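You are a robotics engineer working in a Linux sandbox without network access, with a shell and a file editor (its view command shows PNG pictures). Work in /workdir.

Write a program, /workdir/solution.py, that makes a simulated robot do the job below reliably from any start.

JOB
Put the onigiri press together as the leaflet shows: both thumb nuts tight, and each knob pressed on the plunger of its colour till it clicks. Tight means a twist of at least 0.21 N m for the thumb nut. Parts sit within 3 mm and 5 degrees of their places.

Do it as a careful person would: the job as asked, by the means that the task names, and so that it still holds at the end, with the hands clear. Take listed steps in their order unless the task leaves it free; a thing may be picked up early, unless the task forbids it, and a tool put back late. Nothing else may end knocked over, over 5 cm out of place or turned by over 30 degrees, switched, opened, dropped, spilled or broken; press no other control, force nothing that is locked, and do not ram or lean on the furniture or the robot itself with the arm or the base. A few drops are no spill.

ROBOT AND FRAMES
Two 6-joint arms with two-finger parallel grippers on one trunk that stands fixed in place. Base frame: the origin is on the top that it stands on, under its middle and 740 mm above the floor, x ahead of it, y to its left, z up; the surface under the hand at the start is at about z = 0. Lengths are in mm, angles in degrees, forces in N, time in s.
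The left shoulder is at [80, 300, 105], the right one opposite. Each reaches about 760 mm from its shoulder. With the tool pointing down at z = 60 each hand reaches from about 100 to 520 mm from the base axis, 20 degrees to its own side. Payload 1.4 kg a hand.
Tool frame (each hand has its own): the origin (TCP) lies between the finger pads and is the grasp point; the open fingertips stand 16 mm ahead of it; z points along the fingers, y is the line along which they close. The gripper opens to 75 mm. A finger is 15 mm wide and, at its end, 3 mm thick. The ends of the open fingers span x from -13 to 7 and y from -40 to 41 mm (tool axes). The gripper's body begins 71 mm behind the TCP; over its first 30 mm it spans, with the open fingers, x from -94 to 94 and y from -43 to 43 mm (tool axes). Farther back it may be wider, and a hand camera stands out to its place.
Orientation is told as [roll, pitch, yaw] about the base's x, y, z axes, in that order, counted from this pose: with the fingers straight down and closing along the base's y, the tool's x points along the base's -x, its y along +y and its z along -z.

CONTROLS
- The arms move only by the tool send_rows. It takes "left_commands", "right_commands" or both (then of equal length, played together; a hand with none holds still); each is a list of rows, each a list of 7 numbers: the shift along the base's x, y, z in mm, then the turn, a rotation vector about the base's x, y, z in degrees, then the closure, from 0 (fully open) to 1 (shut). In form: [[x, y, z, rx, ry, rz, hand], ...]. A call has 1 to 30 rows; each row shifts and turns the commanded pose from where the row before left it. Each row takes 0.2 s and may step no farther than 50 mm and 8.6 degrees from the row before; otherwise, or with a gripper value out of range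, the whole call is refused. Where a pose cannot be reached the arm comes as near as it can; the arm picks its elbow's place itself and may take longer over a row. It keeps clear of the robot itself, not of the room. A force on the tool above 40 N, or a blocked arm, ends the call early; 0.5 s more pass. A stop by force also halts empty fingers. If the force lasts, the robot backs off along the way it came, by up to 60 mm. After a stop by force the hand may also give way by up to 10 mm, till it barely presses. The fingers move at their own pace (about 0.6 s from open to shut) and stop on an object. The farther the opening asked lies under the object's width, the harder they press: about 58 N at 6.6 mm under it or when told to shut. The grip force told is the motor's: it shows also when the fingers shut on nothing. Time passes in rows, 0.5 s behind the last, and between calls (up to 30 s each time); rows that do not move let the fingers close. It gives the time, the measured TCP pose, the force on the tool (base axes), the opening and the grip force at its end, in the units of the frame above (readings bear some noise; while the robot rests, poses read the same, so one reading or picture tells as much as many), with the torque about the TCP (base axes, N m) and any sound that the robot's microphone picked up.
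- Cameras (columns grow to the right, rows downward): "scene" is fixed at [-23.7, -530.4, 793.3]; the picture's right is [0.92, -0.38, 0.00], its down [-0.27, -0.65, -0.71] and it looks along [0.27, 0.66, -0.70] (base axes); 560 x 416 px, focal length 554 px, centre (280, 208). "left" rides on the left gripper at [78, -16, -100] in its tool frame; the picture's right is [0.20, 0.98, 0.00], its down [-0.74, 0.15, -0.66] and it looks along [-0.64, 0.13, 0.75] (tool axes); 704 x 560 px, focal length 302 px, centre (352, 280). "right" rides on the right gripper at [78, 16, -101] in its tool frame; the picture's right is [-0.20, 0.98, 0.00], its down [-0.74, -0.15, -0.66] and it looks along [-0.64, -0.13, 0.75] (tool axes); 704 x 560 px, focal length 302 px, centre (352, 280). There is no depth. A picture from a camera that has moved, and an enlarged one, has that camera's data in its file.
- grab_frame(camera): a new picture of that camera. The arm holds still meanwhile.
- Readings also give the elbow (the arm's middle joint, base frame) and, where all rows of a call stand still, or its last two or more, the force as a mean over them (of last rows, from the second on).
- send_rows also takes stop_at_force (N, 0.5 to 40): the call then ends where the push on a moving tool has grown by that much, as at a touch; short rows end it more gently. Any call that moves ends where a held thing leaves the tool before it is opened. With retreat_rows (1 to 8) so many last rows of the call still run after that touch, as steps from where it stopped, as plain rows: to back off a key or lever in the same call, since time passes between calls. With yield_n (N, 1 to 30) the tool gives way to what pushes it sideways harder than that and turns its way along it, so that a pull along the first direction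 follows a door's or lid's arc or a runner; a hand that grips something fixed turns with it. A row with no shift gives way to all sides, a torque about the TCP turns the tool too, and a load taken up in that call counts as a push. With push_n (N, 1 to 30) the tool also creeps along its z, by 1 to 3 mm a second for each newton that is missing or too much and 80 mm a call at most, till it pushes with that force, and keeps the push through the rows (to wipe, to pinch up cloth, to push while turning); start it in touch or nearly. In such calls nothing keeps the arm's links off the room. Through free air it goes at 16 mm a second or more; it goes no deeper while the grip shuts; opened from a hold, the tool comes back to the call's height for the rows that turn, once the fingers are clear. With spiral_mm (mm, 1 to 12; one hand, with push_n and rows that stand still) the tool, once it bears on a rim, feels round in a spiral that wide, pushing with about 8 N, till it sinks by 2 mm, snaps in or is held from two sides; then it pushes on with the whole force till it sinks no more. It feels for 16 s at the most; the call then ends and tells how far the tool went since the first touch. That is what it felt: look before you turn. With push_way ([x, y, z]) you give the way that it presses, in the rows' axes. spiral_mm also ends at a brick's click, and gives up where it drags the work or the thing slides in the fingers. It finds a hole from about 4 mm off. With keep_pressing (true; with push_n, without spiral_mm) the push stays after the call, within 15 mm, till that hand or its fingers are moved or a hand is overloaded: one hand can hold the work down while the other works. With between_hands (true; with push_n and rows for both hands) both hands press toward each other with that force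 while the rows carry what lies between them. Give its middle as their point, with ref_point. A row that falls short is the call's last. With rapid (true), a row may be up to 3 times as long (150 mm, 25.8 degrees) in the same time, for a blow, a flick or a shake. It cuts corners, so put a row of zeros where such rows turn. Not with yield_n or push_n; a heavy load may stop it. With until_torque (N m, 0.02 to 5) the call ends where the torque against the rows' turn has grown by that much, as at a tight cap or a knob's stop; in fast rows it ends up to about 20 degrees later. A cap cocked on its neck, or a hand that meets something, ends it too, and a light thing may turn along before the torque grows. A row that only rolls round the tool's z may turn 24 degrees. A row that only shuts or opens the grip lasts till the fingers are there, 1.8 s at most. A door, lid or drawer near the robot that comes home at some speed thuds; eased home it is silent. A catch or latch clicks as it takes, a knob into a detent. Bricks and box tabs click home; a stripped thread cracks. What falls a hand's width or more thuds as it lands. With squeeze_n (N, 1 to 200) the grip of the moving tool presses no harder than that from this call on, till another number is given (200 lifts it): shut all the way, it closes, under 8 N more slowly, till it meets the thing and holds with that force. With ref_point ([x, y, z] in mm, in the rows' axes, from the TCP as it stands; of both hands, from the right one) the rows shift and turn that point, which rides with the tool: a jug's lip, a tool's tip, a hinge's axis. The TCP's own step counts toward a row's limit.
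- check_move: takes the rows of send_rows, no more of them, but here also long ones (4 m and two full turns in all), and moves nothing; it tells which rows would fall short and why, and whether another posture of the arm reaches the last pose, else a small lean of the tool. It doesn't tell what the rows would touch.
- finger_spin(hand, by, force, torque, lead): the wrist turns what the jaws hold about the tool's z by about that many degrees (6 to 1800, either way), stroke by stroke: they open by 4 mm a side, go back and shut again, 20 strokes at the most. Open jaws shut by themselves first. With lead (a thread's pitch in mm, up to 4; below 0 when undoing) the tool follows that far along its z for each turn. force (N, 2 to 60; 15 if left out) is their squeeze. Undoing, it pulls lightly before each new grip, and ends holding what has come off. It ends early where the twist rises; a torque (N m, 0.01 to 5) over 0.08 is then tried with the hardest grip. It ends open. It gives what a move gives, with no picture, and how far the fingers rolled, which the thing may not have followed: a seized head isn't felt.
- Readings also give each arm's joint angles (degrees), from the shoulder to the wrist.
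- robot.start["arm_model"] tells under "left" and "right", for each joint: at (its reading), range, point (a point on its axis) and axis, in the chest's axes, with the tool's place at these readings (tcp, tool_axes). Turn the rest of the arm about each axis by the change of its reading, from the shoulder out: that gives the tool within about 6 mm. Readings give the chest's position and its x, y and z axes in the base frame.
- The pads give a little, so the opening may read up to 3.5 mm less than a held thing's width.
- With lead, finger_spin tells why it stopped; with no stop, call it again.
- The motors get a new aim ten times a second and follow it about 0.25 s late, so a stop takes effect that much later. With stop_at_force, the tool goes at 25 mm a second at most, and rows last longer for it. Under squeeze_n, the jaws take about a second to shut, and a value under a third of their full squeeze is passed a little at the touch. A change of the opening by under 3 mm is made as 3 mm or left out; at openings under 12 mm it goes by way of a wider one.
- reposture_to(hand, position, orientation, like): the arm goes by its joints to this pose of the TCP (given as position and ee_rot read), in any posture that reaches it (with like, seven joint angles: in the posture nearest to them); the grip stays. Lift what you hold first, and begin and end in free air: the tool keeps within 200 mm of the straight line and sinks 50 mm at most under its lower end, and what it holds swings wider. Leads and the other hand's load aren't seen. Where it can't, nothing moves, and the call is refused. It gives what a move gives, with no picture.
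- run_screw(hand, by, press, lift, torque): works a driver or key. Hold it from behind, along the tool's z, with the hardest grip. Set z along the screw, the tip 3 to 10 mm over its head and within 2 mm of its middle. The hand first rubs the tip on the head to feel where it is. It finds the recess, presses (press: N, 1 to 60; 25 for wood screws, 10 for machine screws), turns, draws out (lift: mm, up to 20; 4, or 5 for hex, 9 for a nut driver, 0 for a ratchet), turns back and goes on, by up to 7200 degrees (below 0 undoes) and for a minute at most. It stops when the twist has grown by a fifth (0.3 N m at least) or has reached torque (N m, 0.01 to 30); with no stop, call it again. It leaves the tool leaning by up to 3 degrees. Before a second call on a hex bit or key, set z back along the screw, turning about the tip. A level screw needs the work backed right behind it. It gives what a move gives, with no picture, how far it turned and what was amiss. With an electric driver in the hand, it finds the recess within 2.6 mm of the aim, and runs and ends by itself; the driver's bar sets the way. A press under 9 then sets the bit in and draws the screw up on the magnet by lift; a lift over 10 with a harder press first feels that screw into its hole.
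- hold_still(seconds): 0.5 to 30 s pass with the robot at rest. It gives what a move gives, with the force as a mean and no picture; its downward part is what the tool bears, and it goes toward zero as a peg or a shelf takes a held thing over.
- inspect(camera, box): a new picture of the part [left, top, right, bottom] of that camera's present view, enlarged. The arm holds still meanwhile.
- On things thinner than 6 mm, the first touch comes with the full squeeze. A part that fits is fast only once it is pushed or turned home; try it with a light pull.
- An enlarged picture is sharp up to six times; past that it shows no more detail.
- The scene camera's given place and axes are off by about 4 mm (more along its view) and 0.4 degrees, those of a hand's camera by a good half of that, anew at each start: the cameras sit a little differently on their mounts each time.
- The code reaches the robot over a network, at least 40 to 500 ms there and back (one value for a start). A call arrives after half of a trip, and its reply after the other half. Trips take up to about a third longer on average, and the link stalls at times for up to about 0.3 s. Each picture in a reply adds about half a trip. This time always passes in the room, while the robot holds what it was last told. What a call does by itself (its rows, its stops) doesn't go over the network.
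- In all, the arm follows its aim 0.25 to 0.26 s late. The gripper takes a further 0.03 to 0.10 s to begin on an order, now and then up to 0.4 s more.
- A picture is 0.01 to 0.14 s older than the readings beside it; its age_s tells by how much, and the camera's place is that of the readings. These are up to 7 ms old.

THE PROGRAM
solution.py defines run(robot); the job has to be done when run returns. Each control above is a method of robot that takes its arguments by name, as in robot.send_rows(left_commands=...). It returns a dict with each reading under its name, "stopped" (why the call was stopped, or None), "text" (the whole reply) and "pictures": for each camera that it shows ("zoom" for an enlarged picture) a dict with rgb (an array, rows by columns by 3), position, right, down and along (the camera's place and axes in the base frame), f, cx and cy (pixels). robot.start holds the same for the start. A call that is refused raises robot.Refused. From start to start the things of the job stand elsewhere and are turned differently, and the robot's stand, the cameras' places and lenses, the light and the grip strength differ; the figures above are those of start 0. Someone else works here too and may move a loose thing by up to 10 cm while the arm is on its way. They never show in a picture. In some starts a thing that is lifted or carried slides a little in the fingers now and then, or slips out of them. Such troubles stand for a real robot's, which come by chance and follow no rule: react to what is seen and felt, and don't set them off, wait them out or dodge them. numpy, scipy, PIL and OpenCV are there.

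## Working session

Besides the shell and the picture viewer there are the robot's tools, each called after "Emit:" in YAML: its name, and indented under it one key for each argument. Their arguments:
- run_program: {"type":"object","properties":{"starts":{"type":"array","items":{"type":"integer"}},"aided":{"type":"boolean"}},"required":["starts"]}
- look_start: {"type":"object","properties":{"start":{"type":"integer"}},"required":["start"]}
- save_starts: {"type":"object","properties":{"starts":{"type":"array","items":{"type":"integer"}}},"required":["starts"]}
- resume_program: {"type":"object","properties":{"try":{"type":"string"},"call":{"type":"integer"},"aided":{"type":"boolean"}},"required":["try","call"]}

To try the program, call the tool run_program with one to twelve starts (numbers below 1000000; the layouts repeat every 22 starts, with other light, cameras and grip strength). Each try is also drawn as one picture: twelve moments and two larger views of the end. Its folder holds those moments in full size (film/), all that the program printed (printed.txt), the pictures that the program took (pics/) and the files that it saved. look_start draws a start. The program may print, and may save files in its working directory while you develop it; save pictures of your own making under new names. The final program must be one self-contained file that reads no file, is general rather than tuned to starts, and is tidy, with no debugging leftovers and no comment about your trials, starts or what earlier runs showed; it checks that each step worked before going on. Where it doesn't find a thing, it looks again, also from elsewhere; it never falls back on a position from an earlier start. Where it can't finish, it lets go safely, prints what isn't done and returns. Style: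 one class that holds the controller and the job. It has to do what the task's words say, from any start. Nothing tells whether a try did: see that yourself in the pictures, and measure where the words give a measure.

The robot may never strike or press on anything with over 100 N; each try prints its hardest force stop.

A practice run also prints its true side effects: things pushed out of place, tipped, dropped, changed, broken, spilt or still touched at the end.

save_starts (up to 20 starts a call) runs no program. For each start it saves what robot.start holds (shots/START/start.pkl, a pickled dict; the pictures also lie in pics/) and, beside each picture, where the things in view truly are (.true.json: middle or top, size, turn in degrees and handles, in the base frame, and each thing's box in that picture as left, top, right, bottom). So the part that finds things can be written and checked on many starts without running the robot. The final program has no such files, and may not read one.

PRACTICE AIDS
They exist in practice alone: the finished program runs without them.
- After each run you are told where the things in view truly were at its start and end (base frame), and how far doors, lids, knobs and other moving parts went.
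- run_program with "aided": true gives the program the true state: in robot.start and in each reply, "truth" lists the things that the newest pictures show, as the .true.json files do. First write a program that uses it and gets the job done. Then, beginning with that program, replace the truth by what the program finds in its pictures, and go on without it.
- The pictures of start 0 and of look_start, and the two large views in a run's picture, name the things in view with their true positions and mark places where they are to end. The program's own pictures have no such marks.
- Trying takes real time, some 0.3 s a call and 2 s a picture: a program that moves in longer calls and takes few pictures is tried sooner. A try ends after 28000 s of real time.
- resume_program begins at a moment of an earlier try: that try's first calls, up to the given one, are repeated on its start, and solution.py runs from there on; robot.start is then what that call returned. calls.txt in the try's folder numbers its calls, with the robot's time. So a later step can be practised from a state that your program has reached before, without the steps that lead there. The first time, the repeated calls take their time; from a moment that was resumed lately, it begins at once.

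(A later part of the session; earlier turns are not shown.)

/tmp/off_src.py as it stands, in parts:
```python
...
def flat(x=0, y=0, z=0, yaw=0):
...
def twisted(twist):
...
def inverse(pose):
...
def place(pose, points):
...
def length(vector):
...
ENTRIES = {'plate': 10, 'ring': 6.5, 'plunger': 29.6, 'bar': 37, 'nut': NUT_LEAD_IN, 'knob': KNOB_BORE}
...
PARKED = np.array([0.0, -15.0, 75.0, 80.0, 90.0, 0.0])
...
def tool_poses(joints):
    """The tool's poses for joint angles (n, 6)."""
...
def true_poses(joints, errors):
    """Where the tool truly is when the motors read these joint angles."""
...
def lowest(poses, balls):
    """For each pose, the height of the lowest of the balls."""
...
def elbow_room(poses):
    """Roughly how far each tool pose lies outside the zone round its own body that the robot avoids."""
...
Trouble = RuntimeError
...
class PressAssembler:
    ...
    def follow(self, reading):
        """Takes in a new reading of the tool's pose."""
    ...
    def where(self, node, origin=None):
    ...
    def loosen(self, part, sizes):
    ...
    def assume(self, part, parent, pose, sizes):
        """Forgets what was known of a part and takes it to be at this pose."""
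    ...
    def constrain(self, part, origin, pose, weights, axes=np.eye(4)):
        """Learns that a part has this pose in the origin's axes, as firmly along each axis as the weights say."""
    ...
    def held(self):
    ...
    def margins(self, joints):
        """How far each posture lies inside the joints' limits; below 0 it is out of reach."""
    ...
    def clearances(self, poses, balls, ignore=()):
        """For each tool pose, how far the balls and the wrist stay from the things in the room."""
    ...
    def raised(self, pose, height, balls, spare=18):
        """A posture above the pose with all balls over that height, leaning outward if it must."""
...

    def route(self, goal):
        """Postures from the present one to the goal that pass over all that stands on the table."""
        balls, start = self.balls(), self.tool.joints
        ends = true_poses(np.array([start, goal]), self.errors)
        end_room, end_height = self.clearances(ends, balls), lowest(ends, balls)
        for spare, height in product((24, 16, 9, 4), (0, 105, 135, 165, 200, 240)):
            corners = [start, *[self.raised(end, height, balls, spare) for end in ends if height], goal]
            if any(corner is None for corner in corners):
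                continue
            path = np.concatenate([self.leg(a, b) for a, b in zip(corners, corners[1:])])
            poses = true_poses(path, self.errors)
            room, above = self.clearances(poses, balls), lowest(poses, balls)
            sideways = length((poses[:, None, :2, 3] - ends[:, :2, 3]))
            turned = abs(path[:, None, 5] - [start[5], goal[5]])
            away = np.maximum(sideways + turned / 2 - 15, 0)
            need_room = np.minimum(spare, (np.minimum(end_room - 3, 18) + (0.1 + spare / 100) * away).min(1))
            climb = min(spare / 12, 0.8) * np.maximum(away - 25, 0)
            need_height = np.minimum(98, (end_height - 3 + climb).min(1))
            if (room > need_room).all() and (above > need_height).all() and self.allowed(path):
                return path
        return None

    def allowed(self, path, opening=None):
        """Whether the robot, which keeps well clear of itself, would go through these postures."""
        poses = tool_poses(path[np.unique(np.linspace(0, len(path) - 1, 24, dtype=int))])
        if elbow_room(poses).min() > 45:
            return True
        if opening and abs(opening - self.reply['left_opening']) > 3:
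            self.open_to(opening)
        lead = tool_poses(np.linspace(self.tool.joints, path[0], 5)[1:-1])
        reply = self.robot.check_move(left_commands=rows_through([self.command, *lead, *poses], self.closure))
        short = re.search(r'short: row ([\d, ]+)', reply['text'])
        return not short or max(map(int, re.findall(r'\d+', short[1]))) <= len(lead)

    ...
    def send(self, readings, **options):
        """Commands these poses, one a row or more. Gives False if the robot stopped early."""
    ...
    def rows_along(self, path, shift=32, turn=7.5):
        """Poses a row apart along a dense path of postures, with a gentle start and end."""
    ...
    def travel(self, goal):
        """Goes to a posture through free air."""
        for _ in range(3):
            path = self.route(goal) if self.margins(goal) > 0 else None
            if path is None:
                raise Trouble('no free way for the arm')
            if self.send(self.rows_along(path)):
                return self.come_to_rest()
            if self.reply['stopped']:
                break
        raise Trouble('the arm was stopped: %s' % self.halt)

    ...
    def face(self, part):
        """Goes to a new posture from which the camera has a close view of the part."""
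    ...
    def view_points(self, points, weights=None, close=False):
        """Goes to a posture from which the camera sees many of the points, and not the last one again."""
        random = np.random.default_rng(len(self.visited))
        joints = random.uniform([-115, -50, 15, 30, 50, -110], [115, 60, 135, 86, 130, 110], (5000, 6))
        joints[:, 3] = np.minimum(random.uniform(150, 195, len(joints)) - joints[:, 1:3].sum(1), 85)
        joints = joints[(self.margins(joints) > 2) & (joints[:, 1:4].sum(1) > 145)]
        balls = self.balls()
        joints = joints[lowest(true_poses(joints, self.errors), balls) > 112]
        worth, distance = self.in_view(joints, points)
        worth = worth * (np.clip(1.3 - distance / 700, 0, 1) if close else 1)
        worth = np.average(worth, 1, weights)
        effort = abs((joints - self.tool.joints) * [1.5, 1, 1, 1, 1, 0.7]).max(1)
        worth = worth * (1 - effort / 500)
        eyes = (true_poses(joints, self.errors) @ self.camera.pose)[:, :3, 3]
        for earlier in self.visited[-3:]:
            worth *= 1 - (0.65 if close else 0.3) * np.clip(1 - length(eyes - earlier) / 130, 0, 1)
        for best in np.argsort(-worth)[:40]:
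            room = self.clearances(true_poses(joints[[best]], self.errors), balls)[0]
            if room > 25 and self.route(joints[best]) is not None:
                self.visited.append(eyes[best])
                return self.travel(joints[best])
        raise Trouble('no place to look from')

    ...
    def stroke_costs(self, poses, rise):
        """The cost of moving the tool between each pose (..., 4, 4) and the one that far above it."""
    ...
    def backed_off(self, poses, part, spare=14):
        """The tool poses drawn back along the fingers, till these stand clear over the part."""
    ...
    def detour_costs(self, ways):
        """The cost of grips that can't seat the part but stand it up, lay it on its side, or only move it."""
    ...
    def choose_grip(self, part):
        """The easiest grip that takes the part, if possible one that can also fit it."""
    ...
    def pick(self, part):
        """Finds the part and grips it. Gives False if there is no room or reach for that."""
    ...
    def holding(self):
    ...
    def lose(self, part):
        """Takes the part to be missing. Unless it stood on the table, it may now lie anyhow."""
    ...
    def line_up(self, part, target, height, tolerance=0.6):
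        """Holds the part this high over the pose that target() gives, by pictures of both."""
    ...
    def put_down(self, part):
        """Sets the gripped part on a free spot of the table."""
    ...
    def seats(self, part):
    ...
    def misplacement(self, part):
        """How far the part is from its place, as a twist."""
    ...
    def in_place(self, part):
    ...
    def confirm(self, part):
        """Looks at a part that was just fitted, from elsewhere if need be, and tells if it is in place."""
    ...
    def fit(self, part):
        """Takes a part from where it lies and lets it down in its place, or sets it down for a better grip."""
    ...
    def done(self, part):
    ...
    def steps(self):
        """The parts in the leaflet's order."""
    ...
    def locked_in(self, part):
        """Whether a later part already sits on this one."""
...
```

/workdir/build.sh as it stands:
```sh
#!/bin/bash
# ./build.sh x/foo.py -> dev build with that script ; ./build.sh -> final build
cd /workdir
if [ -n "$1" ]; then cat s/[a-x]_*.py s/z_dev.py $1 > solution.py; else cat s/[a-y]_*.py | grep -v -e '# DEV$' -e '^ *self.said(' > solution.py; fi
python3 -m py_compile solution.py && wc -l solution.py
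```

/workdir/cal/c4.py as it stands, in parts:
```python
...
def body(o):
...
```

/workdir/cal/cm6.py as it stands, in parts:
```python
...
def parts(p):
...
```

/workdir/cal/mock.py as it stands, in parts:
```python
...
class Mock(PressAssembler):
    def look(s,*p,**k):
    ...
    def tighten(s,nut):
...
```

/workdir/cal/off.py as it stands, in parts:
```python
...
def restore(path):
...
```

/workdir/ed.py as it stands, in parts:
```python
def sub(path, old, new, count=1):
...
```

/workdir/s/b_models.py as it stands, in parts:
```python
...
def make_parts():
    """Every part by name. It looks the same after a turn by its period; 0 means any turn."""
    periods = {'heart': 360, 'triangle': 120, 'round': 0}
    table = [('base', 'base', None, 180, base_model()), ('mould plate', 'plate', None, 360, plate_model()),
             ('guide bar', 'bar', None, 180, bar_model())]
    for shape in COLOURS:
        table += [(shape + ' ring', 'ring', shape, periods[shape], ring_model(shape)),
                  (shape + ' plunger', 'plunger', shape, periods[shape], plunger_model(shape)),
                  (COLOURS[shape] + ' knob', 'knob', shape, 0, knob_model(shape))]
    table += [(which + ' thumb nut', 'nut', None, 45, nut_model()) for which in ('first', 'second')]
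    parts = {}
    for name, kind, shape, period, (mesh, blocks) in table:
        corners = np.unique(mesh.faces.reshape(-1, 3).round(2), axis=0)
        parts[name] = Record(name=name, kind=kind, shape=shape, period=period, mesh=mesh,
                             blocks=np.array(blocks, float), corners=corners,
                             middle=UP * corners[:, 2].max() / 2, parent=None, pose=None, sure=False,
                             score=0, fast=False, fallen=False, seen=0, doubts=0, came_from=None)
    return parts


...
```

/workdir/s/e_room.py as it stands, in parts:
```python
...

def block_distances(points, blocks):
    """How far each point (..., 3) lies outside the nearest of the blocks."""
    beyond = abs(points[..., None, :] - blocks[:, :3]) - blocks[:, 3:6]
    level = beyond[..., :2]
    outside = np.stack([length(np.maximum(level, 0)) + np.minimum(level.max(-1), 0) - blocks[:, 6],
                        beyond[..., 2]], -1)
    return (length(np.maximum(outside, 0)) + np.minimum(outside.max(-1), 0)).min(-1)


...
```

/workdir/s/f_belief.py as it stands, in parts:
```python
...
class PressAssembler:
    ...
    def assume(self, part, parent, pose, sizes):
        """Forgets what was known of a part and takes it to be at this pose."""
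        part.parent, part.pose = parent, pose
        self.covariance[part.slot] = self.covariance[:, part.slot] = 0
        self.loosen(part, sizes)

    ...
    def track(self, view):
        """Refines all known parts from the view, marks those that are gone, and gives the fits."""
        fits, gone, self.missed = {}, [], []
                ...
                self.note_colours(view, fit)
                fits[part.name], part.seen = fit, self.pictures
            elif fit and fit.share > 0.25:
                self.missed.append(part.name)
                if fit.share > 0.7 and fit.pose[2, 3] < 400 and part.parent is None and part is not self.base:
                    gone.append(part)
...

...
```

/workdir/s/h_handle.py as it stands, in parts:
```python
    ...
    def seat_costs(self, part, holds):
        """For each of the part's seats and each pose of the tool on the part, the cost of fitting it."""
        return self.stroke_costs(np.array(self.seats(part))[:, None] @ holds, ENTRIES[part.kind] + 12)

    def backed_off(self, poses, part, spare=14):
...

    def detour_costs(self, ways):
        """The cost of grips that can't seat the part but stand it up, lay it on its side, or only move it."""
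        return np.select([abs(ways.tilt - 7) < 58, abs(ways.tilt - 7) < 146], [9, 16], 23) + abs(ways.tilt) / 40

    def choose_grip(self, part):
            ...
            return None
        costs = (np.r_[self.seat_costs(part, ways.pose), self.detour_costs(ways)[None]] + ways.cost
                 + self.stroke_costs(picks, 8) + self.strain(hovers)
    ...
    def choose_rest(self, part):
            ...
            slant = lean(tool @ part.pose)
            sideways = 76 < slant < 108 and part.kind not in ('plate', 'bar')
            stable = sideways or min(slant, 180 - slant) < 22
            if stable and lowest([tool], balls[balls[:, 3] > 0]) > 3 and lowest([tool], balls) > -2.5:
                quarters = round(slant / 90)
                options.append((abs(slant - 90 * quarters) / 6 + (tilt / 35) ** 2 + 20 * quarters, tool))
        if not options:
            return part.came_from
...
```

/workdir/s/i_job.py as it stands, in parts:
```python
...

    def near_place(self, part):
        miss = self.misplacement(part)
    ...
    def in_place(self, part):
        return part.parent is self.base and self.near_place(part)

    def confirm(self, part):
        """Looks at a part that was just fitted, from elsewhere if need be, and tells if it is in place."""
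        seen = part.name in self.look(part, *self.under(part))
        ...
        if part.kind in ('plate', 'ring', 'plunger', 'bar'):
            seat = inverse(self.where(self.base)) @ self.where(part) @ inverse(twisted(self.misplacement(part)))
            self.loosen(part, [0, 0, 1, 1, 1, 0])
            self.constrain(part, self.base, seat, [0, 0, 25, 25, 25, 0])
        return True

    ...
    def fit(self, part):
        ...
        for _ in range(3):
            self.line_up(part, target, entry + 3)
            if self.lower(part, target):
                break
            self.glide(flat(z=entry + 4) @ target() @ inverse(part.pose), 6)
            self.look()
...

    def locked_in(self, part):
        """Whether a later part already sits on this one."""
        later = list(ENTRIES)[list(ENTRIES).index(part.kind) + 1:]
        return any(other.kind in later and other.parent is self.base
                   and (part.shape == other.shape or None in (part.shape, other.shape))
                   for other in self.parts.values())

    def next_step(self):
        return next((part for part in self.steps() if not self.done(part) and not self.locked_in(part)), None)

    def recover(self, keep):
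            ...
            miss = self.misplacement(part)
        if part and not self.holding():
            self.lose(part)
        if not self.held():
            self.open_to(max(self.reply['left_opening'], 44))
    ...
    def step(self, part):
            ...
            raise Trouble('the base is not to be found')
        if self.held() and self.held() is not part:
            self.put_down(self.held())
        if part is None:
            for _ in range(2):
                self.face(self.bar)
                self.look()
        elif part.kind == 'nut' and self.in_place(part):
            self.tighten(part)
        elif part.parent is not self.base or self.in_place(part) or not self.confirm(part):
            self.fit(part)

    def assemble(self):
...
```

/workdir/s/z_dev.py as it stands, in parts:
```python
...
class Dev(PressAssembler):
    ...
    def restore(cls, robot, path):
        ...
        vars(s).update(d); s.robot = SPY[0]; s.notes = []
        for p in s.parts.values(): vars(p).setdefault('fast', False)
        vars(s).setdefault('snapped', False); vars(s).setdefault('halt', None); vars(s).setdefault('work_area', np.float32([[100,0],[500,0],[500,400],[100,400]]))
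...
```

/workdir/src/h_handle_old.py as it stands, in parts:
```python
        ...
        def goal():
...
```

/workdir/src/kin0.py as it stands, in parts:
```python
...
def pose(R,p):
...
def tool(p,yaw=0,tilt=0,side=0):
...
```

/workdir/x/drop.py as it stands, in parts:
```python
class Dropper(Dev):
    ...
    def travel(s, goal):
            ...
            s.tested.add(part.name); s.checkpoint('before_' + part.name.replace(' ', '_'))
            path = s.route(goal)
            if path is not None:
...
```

```bash
cd /workdir; grep -v -e "] lag" -e CHECKP runs/041_start217/log.txt | awk '{n=substr($1,2)+0} n>=1103 && n<=1200' | cut -c1-200 | head -60; tail -12 runs/041_start217/printed.txt | cut -c1-200
```

```text
[1103 t1374] plan yellow knob 55 43.0 12.35
[1106 t1380]   look x1.0 0.1s yelkno q0.89 v1.0
[1109 t1382]   look x3.3 0.1s yelkno q0.86 v1.0
[1115 t1386]   look x3.3 0.1s yelkno q0.84 v1.0
[1122 t1394] grip yellow knob 29.4 31.0
[1124 t1395]   look x3.3 0.1s yelkno q0.88 v0.8
[1124 t1395] hold [-1.02 -0.44 -0.79 -0.3   0.13  0.77]
[1127 t1401]   look x1.0 0.2s guibar q0.87 v0.7 c0.6; pinkno q0.88 v1.0; firthunut q0.70 v0.7; secthunut q0.78 v1.0; yelkno q0.90 v0.8
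[1129 t1402]   look x1.0 0.2s guibar q0.87 v0.7 c0.6; pinkno q0.89 v1.0; firthunut q0.70 v0.7; secthunut q0.78 v1.0; yelkno q0.89 v0.8
[1135 t1407]   look x1.8 0.3s guibar q0.84 v0.5 c0.6; hearin q0.55 v0.4; pinkno q0.70 v1.0; tririn q0.50 v0.5; triplu q0.92 v0.4; rourin! q0.08 v0.5 c0.1; rouplu q0.62 v0.4; yelkno q0.89 v0.8
[1135 t1407] line_up yellow knob 17.0 [ 0.08 -0.39 -0.42 -0.22 -0.01 -0.46] hand [  18.85   -0.2    24.24   15.97 -123.67   -8.89]
[1136 t1409] lowered [ 2.49  0.16  1.2  -0.38 -0.58 -0.14] [0.4, 1.2, 0.1] None
[1137 t1411] press 3 [0.7, 0.4, 1.8] [-0.02, -0.09, 0.0] [ 1.32  0.19 -0.9  -0.04  0.    0.12] [ 0.07 -0.36  0.31  0.07  0.1  -0.07] [-0.07  1.    0.6   3.67 -0.35  0.04]
[1138 t1414] press 6 [-0.2, -0.4, 5.4] [0.02, -0.05, -0.02] [ 2.43  0.71 -0.81  0.11  0.6   0.29] [-0.19 -0.09 -0.01  0.69 -0.32 -0.31] [ 0.15  1.57  1.74  6.67 -0.24  0.29]
[1139 t1416] press 9 [1.7, -1.3, 8.4] [0.04, -0.12, 0.04] [ 5.09  1.6  -0.93 -0.12  0.91  0.4 ] [-0.17 -0.23  0.34  0.82 -0.11 -0.38] [ 0.24  2.42  2.48  9.75 -0.54  0.48]
[1140 t1418] press 12 [1.4, 0.0, 10.6] [0.01, -0.18, -0.01] [ 8.03  0.79  0.1  -0.16  1.61  0.26] [ 0.02  0.19  0.33  1.13  0.01 -0.03] [ 0.14  2.82  3.64 12.3  -0.86  0.3 ]
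[1141 t1421]    < send_rows stopped in row 8 (left hand): the arm was blocked; the commanded pose is now the measured one stops so far: 1
[1141 t1421] press 15 [-1.0, 1.1, 2.0] [0.01, 0.07, -0.01] [-5.37 -0.61  1.09  0.18 -2.21 -0.64] [-0.05 -0.58  1.   -2.67  0.01  0.32] [0. 0. 0. 0. 0. 0.]
[1142 t1422]    < send_rows None stops so far: 1
[1143 t1423]    < send_rows None stops so far: 1
[1144 t1424]    < send_rows None stops so far: 1
[1145 t1424]   look x2.0 0.3s guibar q0.84 v0.5 c0.6; hearin q0.74 v0.5; heaplu q0.82 v0.3; pinkno q0.83 v1.0; tririn~ q0.46 v0.7; triplu q0.75 v0.3; yelkno q0.72 v1.0; rourin! q0.06 v0.6 c0.3; rouplu
[1145 t1424] confirm yellow knob True [ 2.72  0.99  0.25 -0.19  0.34  0.  ]
[1145 t1424] plan yellow knob 15 55.0 0.53
[1146 t1427]    < send_rows None stops so far: 1
[1147 t1428]    < send_rows None stops so far: 1
[1148 t1429]    < send_rows None stops so far: 1
[1149 t1430]    < send_rows None stops so far: 1
[1149 t1430] MISHAP RuntimeError('the arm is held back') | come_to_rest:1308 < travel:1293 < travel:2263 < pick:1704 < fit:1926 < fit:2247 < step:2136 < assemble:2149
[1150 t1431]    < send_rows None stops so far: 1
[1151 t1433]    < send_rows None stops so far: 1
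[1151 t1433] plan yellow knob 15 55.0 0.52
[1152 t1434]    < send_rows None stops so far: 1
[1153 t1434]   look x1.0 0.3s bas q0.76 v0.4; moupla q0.91 v0.3; guibar q0.78 v0.6; hearin q0.73 v0.4; pinkno q0.73 v1.0 s9; tririn q0.81 v0.5; yelkno q0.72 v1.0; rourin! q0.11 v0.4 c0.6; firthunut q0
[1154 t1435]    < send_rows None stops so far: 1
[1155 t1435]   look x3.3 0.2s guibar q0.79 v0.3 c0.5; pinkno q0.81 v0.3; yelkno q0.75 v1.0; rourin! q0.07 v0.4 c0.5
[1156 t1438]    < send_rows None stops so far: 1
[1157 t1438]    < send_rows None stops so far: 1
[1158 t1440]    < send_rows None stops so far: 1
[1158 t1440] grip yellow knob 29.9 31.0
[1159 t1441]    < send_rows None stops so far: 1
[1160 t1441]   look x3.3 0.1s yelkno q0.88 v0.8
[1160 t1441] hold [ 0.01 -0.15  1.21 -0.35  0.45 -0.26]
[1161 t1443]    < send_rows None stops so far: 1
[1162 t1443]   look x1.0 0.2s bas! q0.39 v0.4; moupla q0.88 v0.3; guibar q0.80 v0.7 c0.6; hearin q0.67 v0.4; pinkno q0.79 v1.0; tririn q0.83 v0.5; triplu q0.59 v0.4; rourin! q0.11 v0.5; rouplu q0.75 v
[1163 t1444]    < send_rows None stops so far: 1
[1164 t1444]   look x1.0 0.3s bas~ q0.46 v0.3 s6; moupla q0.88 v0.3 s7; guibar q0.80 v0.7 c0.6; hearin q0.74 v0.4; pinkno q0.76 v1.0; tririn q0.80 v0.5; triplu q0.65 v0.4; rourin! q0.11 v0.5; rouplu q
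[1165 t1446]    < send_rows None stops so far: 1
[1166 t1447]    < send_rows None stops so far: 1
[1167 t1448]    < send_rows None stops so far: 1
[1168 t1448]    < send_rows None stops so far: 1
[1169 t1449]    < send_rows None stops so far: 1
[1170 t1449]   look x2.2 0.3s guibar q0.82 v0.5 c0.5; hearin~ q0.46 v0.3; pinkno q0.70 v0.7; tririn q0.69 v0.5; triplu q0.56 v0.4; rourin! q0.13 v0.5 c0.5; rouplu q0.75 v0.4; secthunut q0.78 v0.3; yel
[1170 t1449] line_up yellow knob 17.0 [ 0.26  0.48  0.54  0.26 -0.12 -0.15] hand [   3.14   -0.16   24.69  -21.21 -163.27    1.93]
[1171 t1451]    < send_rows None stops so far: 1
[1171 t1451] lowered [ 0.73  0.31  0.21  0.12 -0.35 -0.1 ] [-0.7, 0.2, 0.6] None
[1172 t1452]    < send_rows None stops so far: 1
[1172 t1452] press 3 [-0.4, 1.2, 2.3] [0.02, 0.0, 0.0] [ 0.48  0.33 -0.11 -0.02  0.1  -0.1 ] [-0.06  0.   -0.    0.12  0.02  0.03] [ 0.06  0.64  0.57  0.2  -0.05 -0.03]
[1173 t1454]    < send_rows None stops so far: 1
[1173 t1454] press 6 [0.9, -1.1, 7.9] [0.02, 0.06, 0.01] [ 0.5  -0.11  0.27 -0.1   0.   -0.  ] [ 0.06 -0.1   0.21 -0.1   0.11  0.06] [-0.03  1.37  0.94  0.68 -0.17 -0.06]
Trying again, as dropped.
Trying again, as dropped.
Trying again, as dropped.
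Trying again, as dropped.
Trying again, as the press is not where it was.
Trying again, as dropped.
Trying again, as the arm is held back.
END [] cpu 164
```

```bash
cd /workdir; cat ed.py; cp -r s s_bak2; python3 - <<'E'
from ed import *
# routes
sub(G,'''    def route(self, goal):
        """Postures from the present one to the goal that pass over all that stands on the table."""
        balls, start = self.balls(), self.tool.joints
''','''    def route(self, start, goal):
        """Postures from one to the other that pass over all that stands on the table."""
        balls = self.balls()
''')
sub(G,'''    def allowed(self, path, opening=None):''','''    def detour(self, start, goal):
        """The same by way of a high posture, well away from the robot's own body."""
        for swing, roll in product((start[0], goal[0]), (start[5], goal[5], 0)):
            between = np.r_[swing, PARKED[1:5], roll]
            first = self.route(start, between)
            second = None if first is None else self.route(between, goal)
            if second is not None:
                return np.concatenate([first, second])
        raise Trouble('no free way for the arm')

    def allowed(self, path, opening=None):''')
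sub(G,'''        for _ in range(3):
            path = self.route(goal) if self.margins(goal) > 0 else None
            if path is None:
                raise Trouble('no free way for the arm')
            if self.send(self.rows_along(path)):
''','''        if self.margins(goal) < 0:
            raise Trouble('a pose is out of reach')
        for _ in range(3):
            path = self.route(self.tool.joints, goal)
            if self.send(self.rows_along(self.detour(self.tool.joints, goal) if path is None else path)):
''')
sub(G,'''        joints = joints[lowest(true_poses(joints, self.errors), balls) > 112]
''','''        poses = true_poses(joints, self.errors)
        joints = joints[(lowest(poses, balls) > 112) & (elbow_room(poses) > 5)]
''')
sub(G,"self.route(joints[best]) is not None","self.route(self.tool.joints, joints[best]) is not None")
E
sed -i 's/path = s.route(goal)/path = s.route(s.tool.joints, goal)/' x/drop*.py; grep -n "route(" x/*.py cal/mock.py s/*.py | cut -c1-120
cd cal; cat > r1.py <<'E'
from off import *
a=restore('041_start213/guide_bar')
a.allowed=lambda *x,**k: True
n=a.parts['first thumb nut']; n.sure=True; n.pose=flat(157.6,416.36,0,24.58)
a.follow(tool_poses(np.array([[-22.89,-42.25,118.76,85.15,103.18,-67.19]]))[0])
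plan=a.choose_grip(n); print(plan.way.tilt, plan.opening)
g=a.where(n)@plan.way.pose
above=a.raised(a.backed_off(g,n),105,a.balls(plan.opening))
print(a.clearances([a.where(a.tool)],a.balls()), true_poses(PARKED[None],a.errors)[0][:3,3])
r=a.route(a.tool.joints,above); print(None if r is None else (len(r),elbow_room(tool_poses(r)).round()[::8]))
r=a.detour(a.tool.joints,above); print(None if r is None else (len(r),elbow_room(tool_poses(r)).round()[::8]))
E
python3 r1.py
```

```text
def sub(path, old, new, count=1):
    path='/workdir/'+path
    t=open(path).read(); assert t.count(old)>=1,(path,old[:70]); open(path,'w').write(t.replace(old,new) if count==0 else t.replace(old,new,count))
A,B,C,D,E,F,G,HF,H,J,Z=['s/%s.py'%n for n in 'a_geom b_models c_vision d_arm e_room f_belief g_motion h_fallen h_handle i_job z_dev'.split()]
x/drop.py:15:            path = s.route(s.tool.joints, goal)
x/dropplate.py:20:            path = s.route(s.tool.joints, goal)
s/g_motion.py:64:    def route(self, start, goal):
s/g_motion.py:90:            first = self.route(start, between)
s/g_motion.py:91:            second = None if first is None else self.route(between, goal)
s/g_motion.py:153:            path = self.route(self.tool.joints, goal)
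s/g_motion.py:259:            if room > 25 and self.route(self.tool.joints, joints[best]) is not None:
0 52.64026550784989
[36.5] [306.26 288.56 318.69]
None
(98, array([-15.,   8.,  37.,  74., 101.,  92.,  67.,  44.,  23.,  10.,   7.,  14.,  27.]))
```

```bash
cd /workdir; python3 - <<'E'
from ed import *
sub(B,"seen=0, doubts=0, came_from=None)","seen=0, absence=0, doubts=0, came_from=None)")
sub(F,'''                fits[part.name], part.seen = fit, self.pictures
            elif fit and fit.share > 0.25:
                self.missed.append(part.name)
''','''                fits[part.name], part.seen, part.absence = fit, self.pictures, 0
            elif fit and fit.share > 0.25:
                self.missed.append(part.name)
                part.absence += fit.share * (fit.quality < 0.3 and fit.pose[2, 3] < 400)
''')
sub(F,'''        part.parent, part.pose = parent, pose
        self.covariance[part.slot]''','''        part.parent, part.pose, part.absence = parent, pose, 0
        self.covariance[part.slot]''')
sub(J,'''        return part.parent is self.base and self.near_place(part)
''','''        return part.parent is self.base and self.near_place(part) and part.absence < 0.8
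''')
sub(J,'''        """Looks at a part that was just fitted, from elsewhere if need be, and tells if it is in place."""''','''        """Looks at a part on the press, from elsewhere if need be, and tells if it is in place."""''')
sub(J,'''            seat = inverse(self.where(self.base)) @ self.where(part) @ inverse(twisted(self.misplacement(part)))
            self.loosen(part, [0, 0, 1, 1, 1, 0])
            self.constrain(part, self.base, seat, [0, 0, 25, 25, 25, 0])
''','''            self.loosen(part, [0, 0, 1, 1, 1, 0])
            self.constrain(part, self.base, self.nearest_seat(part), [0, 0, 25, 25, 25, 0])
''')
sub(J,'''    def near_place(self, part):''','''    def nearest_seat(self, part):
        """The part's place in the base's axes, turned as it is nearest to the part."""
        return self.where(part, self.base) @ inverse(twisted(self.misplacement(part)))

    def near_place(self, part):''')
sub(J,'''            self.line_up(part, target, entry + 3)
            if self.lower''','''            self.line_up(part, target, entry + 3)
            if self.next_step() is not part:
                raise Trouble('the %s is in doubt' % self.next_step().name)
            if self.lower''')
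sub(J,'''    def locked_in(self, part):
        """Whether a later part already sits on this one."""
        later = list(ENTRIES)[list(ENTRIES).index(part.kind) + 1:]
        return any(other.kind in later and other.parent is self.base
                   and (part.shape == other.shape or None in (part.shape, other.shape))
                   for other in self.parts.values())

    def next_step(self):
        return next((part for part in self.steps() if not self.done(part) and not self.locked_in(part)), None)
''','''    def covering(self, part):
        """The later parts that already sit on this one."""
        later = list(ENTRIES)[list(ENTRIES).index(part.kind) + 1:] if part.kind != 'nut' else []
        return [other for other in self.steps() if other.kind in later and other.parent is self.base
                and (part.shape == other.shape or None in (part.shape, other.shape))]

    def next_step(self):
        """The first part that is not done and can still be got at."""
        return next((part for part in self.steps()
                     if not self.done(part) and not any(other.fast for other in self.covering(part))), None)
''')
sub(J,'''        if part and not self.holding():
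            self.lose(part)
''','''        if part and not self.holding() and length(miss[:2]) < 15:
            self.assume(part, self.base, self.nearest_seat(part), np.full(6, 2))
            part.absence = 1
        elif part and not self.holding():
            self.lose(part)
''')
sub(J,'''        if self.held() and self.held() is not part:
            self.put_down(self.held())
        if part is None:
            for _ in range(2):
                self.face(self.bar)
                self.look()
        elif part.kind == 'nut' and self.in_place(part):
            self.tighten(part)
        elif part.parent is not self.base or self.in_place(part) or not self.confirm(part):
            self.fit(part)
''','''        if part and part.parent is self.base and not self.in_place(part) and self.confirm(part):
            return
        if self.held() and self.held() is not part:
            self.put_down(self.held())
        if part is None:
            for _ in range(3):
                self.face(self.bar)
                self.look()
        elif self.covering(part):
            if self.pick(self.covering(part)[-1]):
                self.put_down(self.held())
        elif part.kind == 'nut' and self.in_place(part):
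            self.tighten(part)
        else:
            self.fit(part)
''')
# grips
sub(H,'''        return self.stroke_costs(np.array(self.seats(part))[:, None] @ holds, ENTRIES[part.kind] + 12)
''','''        poses = np.array(self.seats(part))[:, None] @ holds
        too_slanted = (poses[..., 2, 2] > -0.8) & (part.kind == 'knob')
        return np.where(too_slanted, np.inf, self.stroke_costs(poses, ENTRIES[part.kind] + 12))
''')
sub(H,'''    def detour_costs(self, ways):
        """The cost of grips that can't seat the part but stand it up, lay it on its side, or only move it."""
        return np.select([abs(ways.tilt - 7) < 58, abs(ways.tilt - 7) < 146], [9, 16], 23) + abs(ways.tilt) / 40
''','''    def detour_costs(self, part, ways):
        """The cost of grips that can't seat the part but stand it up, lay it on its side, or only move it."""
        stands = abs(ways.tilt) < 78 if part.kind == 'plunger' else abs(ways.tilt - 7) < 58
        return np.select([stands, abs(ways.tilt - 7) < 146], [9, 16], 23) + abs(ways.tilt) / 40
''')
sub(H,"self.detour_costs(ways)","self.detour_costs(part, ways)",0)
sub(H,'''            sideways = 76 < slant < 108 and part.kind not in ('plate', 'bar')
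            stable = sideways or min(slant, 180 - slant) < 22
            if stable and lowest([tool], balls[balls[:, 3] > 0]) > 3 and lowest([tool], balls) > -2.5:
                quarters = round(slant / 90)
                options.append((abs(slant - 90 * quarters) / 6 + (tilt / 35) ** 2 + 20 * quarters, tool))
''','''            if lowest([tool], balls[balls[:, 3] > 0]) > 3 and lowest([tool], balls) > -2.5:
                options += [(abs(slant - rest) / 6 + (tilt / 35) ** 2 + rest / 4, tool)
                            for rest, leeway in ((0, 24), (LYING.get(part.kind, np.inf), 15), (180, 22))
                            if abs(slant - rest) < leeway]
''')
sub(E,'''

def block_distances''','''LYING = {'ring': 90, 'plunger': 102, 'nut': 90, 'knob': 80}  # the lean of a part that lies on its side


def block_distances''')
sub(Z,"vars(p).setdefault('fast', False)","vars(p).setdefault('fast', False); vars(p).setdefault('absence', 0); vars(p).setdefault('doubts', 0)")
E
sed -n 10,20p s/e_room.py; cat cal/mock.py | head -60
```

```text
# For each kind: the height at which it is gripped, the point between the pads that goes there,
# and the shifts of the grip along the part.
GRIPS = {'plate': (6, (0, 0, 12), (0, -30, 30)), 'bar': (6, (0, 0, 12), (0, -32, 32, -63, 63)),
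         'ring': (25, (-3, 0, 5), ()), 'plunger': (56, (-3, 0, 4), ()),
         'nut': (12, (-2, 0, 8), ()), 'knob': (21.5, (-2, 0, 5), ())}
LYING = {'ring': 90, 'plunger': 102, 'nut': 90, 'knob': 80}  # the lean of a part that lies on its side


def block_distances(points, blocks):
    """How far each point (..., 3) lies outside the nearest of the blocks."""
    beyond = abs(points[..., None, :] - blocks[:, :3]) - blocks[:, 3:6]
from off import *
def keepout(Ts,opening):
    p=[9.14,43.63,17.55,114.04,53.38,-5.59,49.4,-5.84,-1.29,78.14,34.31,55.23];Ts=np.array(Ts);Q=joint_angles(Ts);sw=np.radians(-Q[:,0]);U=np.c_[np.cos(sw),np.sin(sw),0*sw]
    B=gripper_balls(opening);P=np.einsum('nij,kj->nki',Ts[:,:3,:3],B[:,:3])+Ts[:,None,:3,3]-ARM_FOOT
    V=np.cross(UP,U);L=np.stack([(P*U[:,None]).sum(-1),(P*V[:,None]).sum(-1),P[...,2]],-1)
    q2=np.radians(Q[:,1])[:,None];x,z=L[...,0]-20,L[...,2]-105
    A=np.stack([x*np.cos(q2)-z*np.sin(q2),L[...,1],x*np.sin(q2)+z*np.cos(q2)],-1)
    d=[block_distances(P,np.array([block(0,0,-50,50.6,0,(15.3,89.2))]))-21.3,np.hypot(np.maximum(np.hypot(x,z)-29.3,0),np.maximum(abs(L[...,1])-7.9,0))-21.3,
       block_distances(A,np.array([block(-20,0,0,264,0,(30,16.9))]))-21.3,block_distances(P+ARM_FOOT,np.array([block(0,0,0,200,55)]))]
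    return (np.array(d)-B[:,3]-4.5*(B[:,0]>20)).min((0,2))+4
class Bot:
    Refused=KeyError
    def __init__(s,start): s.start=start;s.T=read_pose(start);s.opening=75;s.checks=0;s.rows=0;s.block=0
    def walk(s,rows):
        T=s.T;short=[]
        for i,r in enumerate(rows):
            G=frame(T[:3,3]+r[:3],frame(turn=r[3:6])[:3,:3]@T[:3,:3]);P=np.array(straight(T,G,6,3))
            ok=(keepout(P,s.opening)>0)&(s.a.margins(joint_angles(P))>-1.5)
            if not ok.all():
                short.append(i+1);n=ok.argmin()
                if s.real: return (P[n-1] if n else T),short
            T=G
        return T,short
    def check_move(s,left_commands):
        s.checks+=1;s.real=False;T,short=s.walk(left_commands)
        return {'text':'would fall short: row '+', '.join(map(str,short))+' (' if short else 'ok'}
    def send_rows(s,left_commands=None,right_commands=None,**k):
        short=[]
        if left_commands:
            s.real=True;s.rows+=len(left_commands);s.T,short=s.walk(left_commands);s.opening=max(75.5*(1-left_commands[-1][6]),s.block)
        if short: s.a.log.append('SHORT')
        return dict(left_position=s.T[:3,3],left_ee_rot=Rotation.from_matrix(s.T[:3,:3]@DOWN).as_euler('xyz',degrees=True),left_opening=s.opening,right_position=[260,-420,160],stopped=None,text='out of reach' if short else '',left_contact_force=[0,0,0],left_torque=[0,0,0])
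class Mock(PressAssembler):
    def look(s,*p,**k):
        s.pictures+=1
        for x in s.parts.values(): x.seen=s.pictures
        return {x.name:Record(good=True) for x in s.parts.values()}
    def said(s,*w):
        if w[0]=='plan': s.log.append('%s:%d/%.0f'%(''.join(x[:2] for x in w[1].split()),w[2],w[4]))
    def mishap(s,t):
        import traceback
        s.log.append('**%s@%s**'%(str(t)[:28],'<'.join(f.name for f in traceback.extract_tb(t.__traceback__)[::-1][:3])));s.bad+=1
    def finished(s,p):
        pass
    def grip(s,part,way):
        s.robot.block=way.width-1;return super().grip(part,way)
    def release(s,part,parent,*a,**k):
        s.robot.block=0;super().release(part,parent,*a,**k)
    def lower(s,part,target,radii=None):
        s.glide(target()@inverse(part.pose));return True
    def press_home(s,k): k.fast=True
    def tighten(s,nut):
        s.choose_sweep(nut);nut.fast=True;nut.pose=nut.pose@flat(z=-8)
def mock(k):
    a=layout(k);a.__class__=Mock;a.robot=Bot(a.robot.start);a.robot.a=a;a.log=[];a.bad=0
    a.work_area=cv2.convexHull(np.float32(np.vstack([a.outline_of(p) for p in a.known()])[:,:2]));a.lift(25)
    return a
if __name__=='__main__':
    for k in map(int,sys.argv[1:]):
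        t0=time.time();a=mock(k);a.assemble();a.leave();a.log+=['FAILED']*bool(a.next_step())
```

```bash
cd /workdir/cal; (python3 mock.py 0 1 2 3 4 5 6 7 8 9 10 > /tmp/m1.txt 2>&1 & python3 mock.py 11 12 13 14 15 16 17 18 19 20 21 > /tmp/m2.txt 2>&1; wait); cat /tmp/m1.txt /tmp/m2.txt | cut -c1-210
```

```text
0 9s chk 20 picks 13
1 15s chk 54 heri:0/10 trri:40/4 yekn:-15/4 picks 14
2 14s chk 27 heri:45/5 picks 13
3 14s chk 33 grkn:-15/5 picks 13
4 13s chk 30 grkn:-35/4 picks 13
5 13s chk 31 picks 13
6 12s chk 26 picks 13
7 13s chk 30 picks 13
8 12s chk 31 trri:-10/4 picks 13
9 11s chk 19 picks 13
10 12s chk 22 picks 13
11 10s chk 23 picks 13
12 10s chk 22 picks 13
13 11s chk 35 picks 13
14 13s chk 26 yekn:-10/5 picks 13
15 13s chk 24 picks 13
16 14s chk 27 mopl:10/4 sethnu:-15/8 picks 13
17 12s chk 28 picks 13
18 13s chk 18 heri:10/4 picks 13
19 13s chk 22 picks 13
20 14s chk 30 heri:5/4 picks 13
21 11s chk 20 ropl:0/6 picks 13
```

```bash
cd /workdir; sed -i "s/^CHANCE = .*/CHANCE = {'plate': 0.1, 'bar': 0.3, 'ring': 0.2, 'plunger': 0.4, 'nut': 0.2, 'knob': 0.15}/" x/drop.py; ./build.sh x/drop.py
```

```text
2316 solution.py
```

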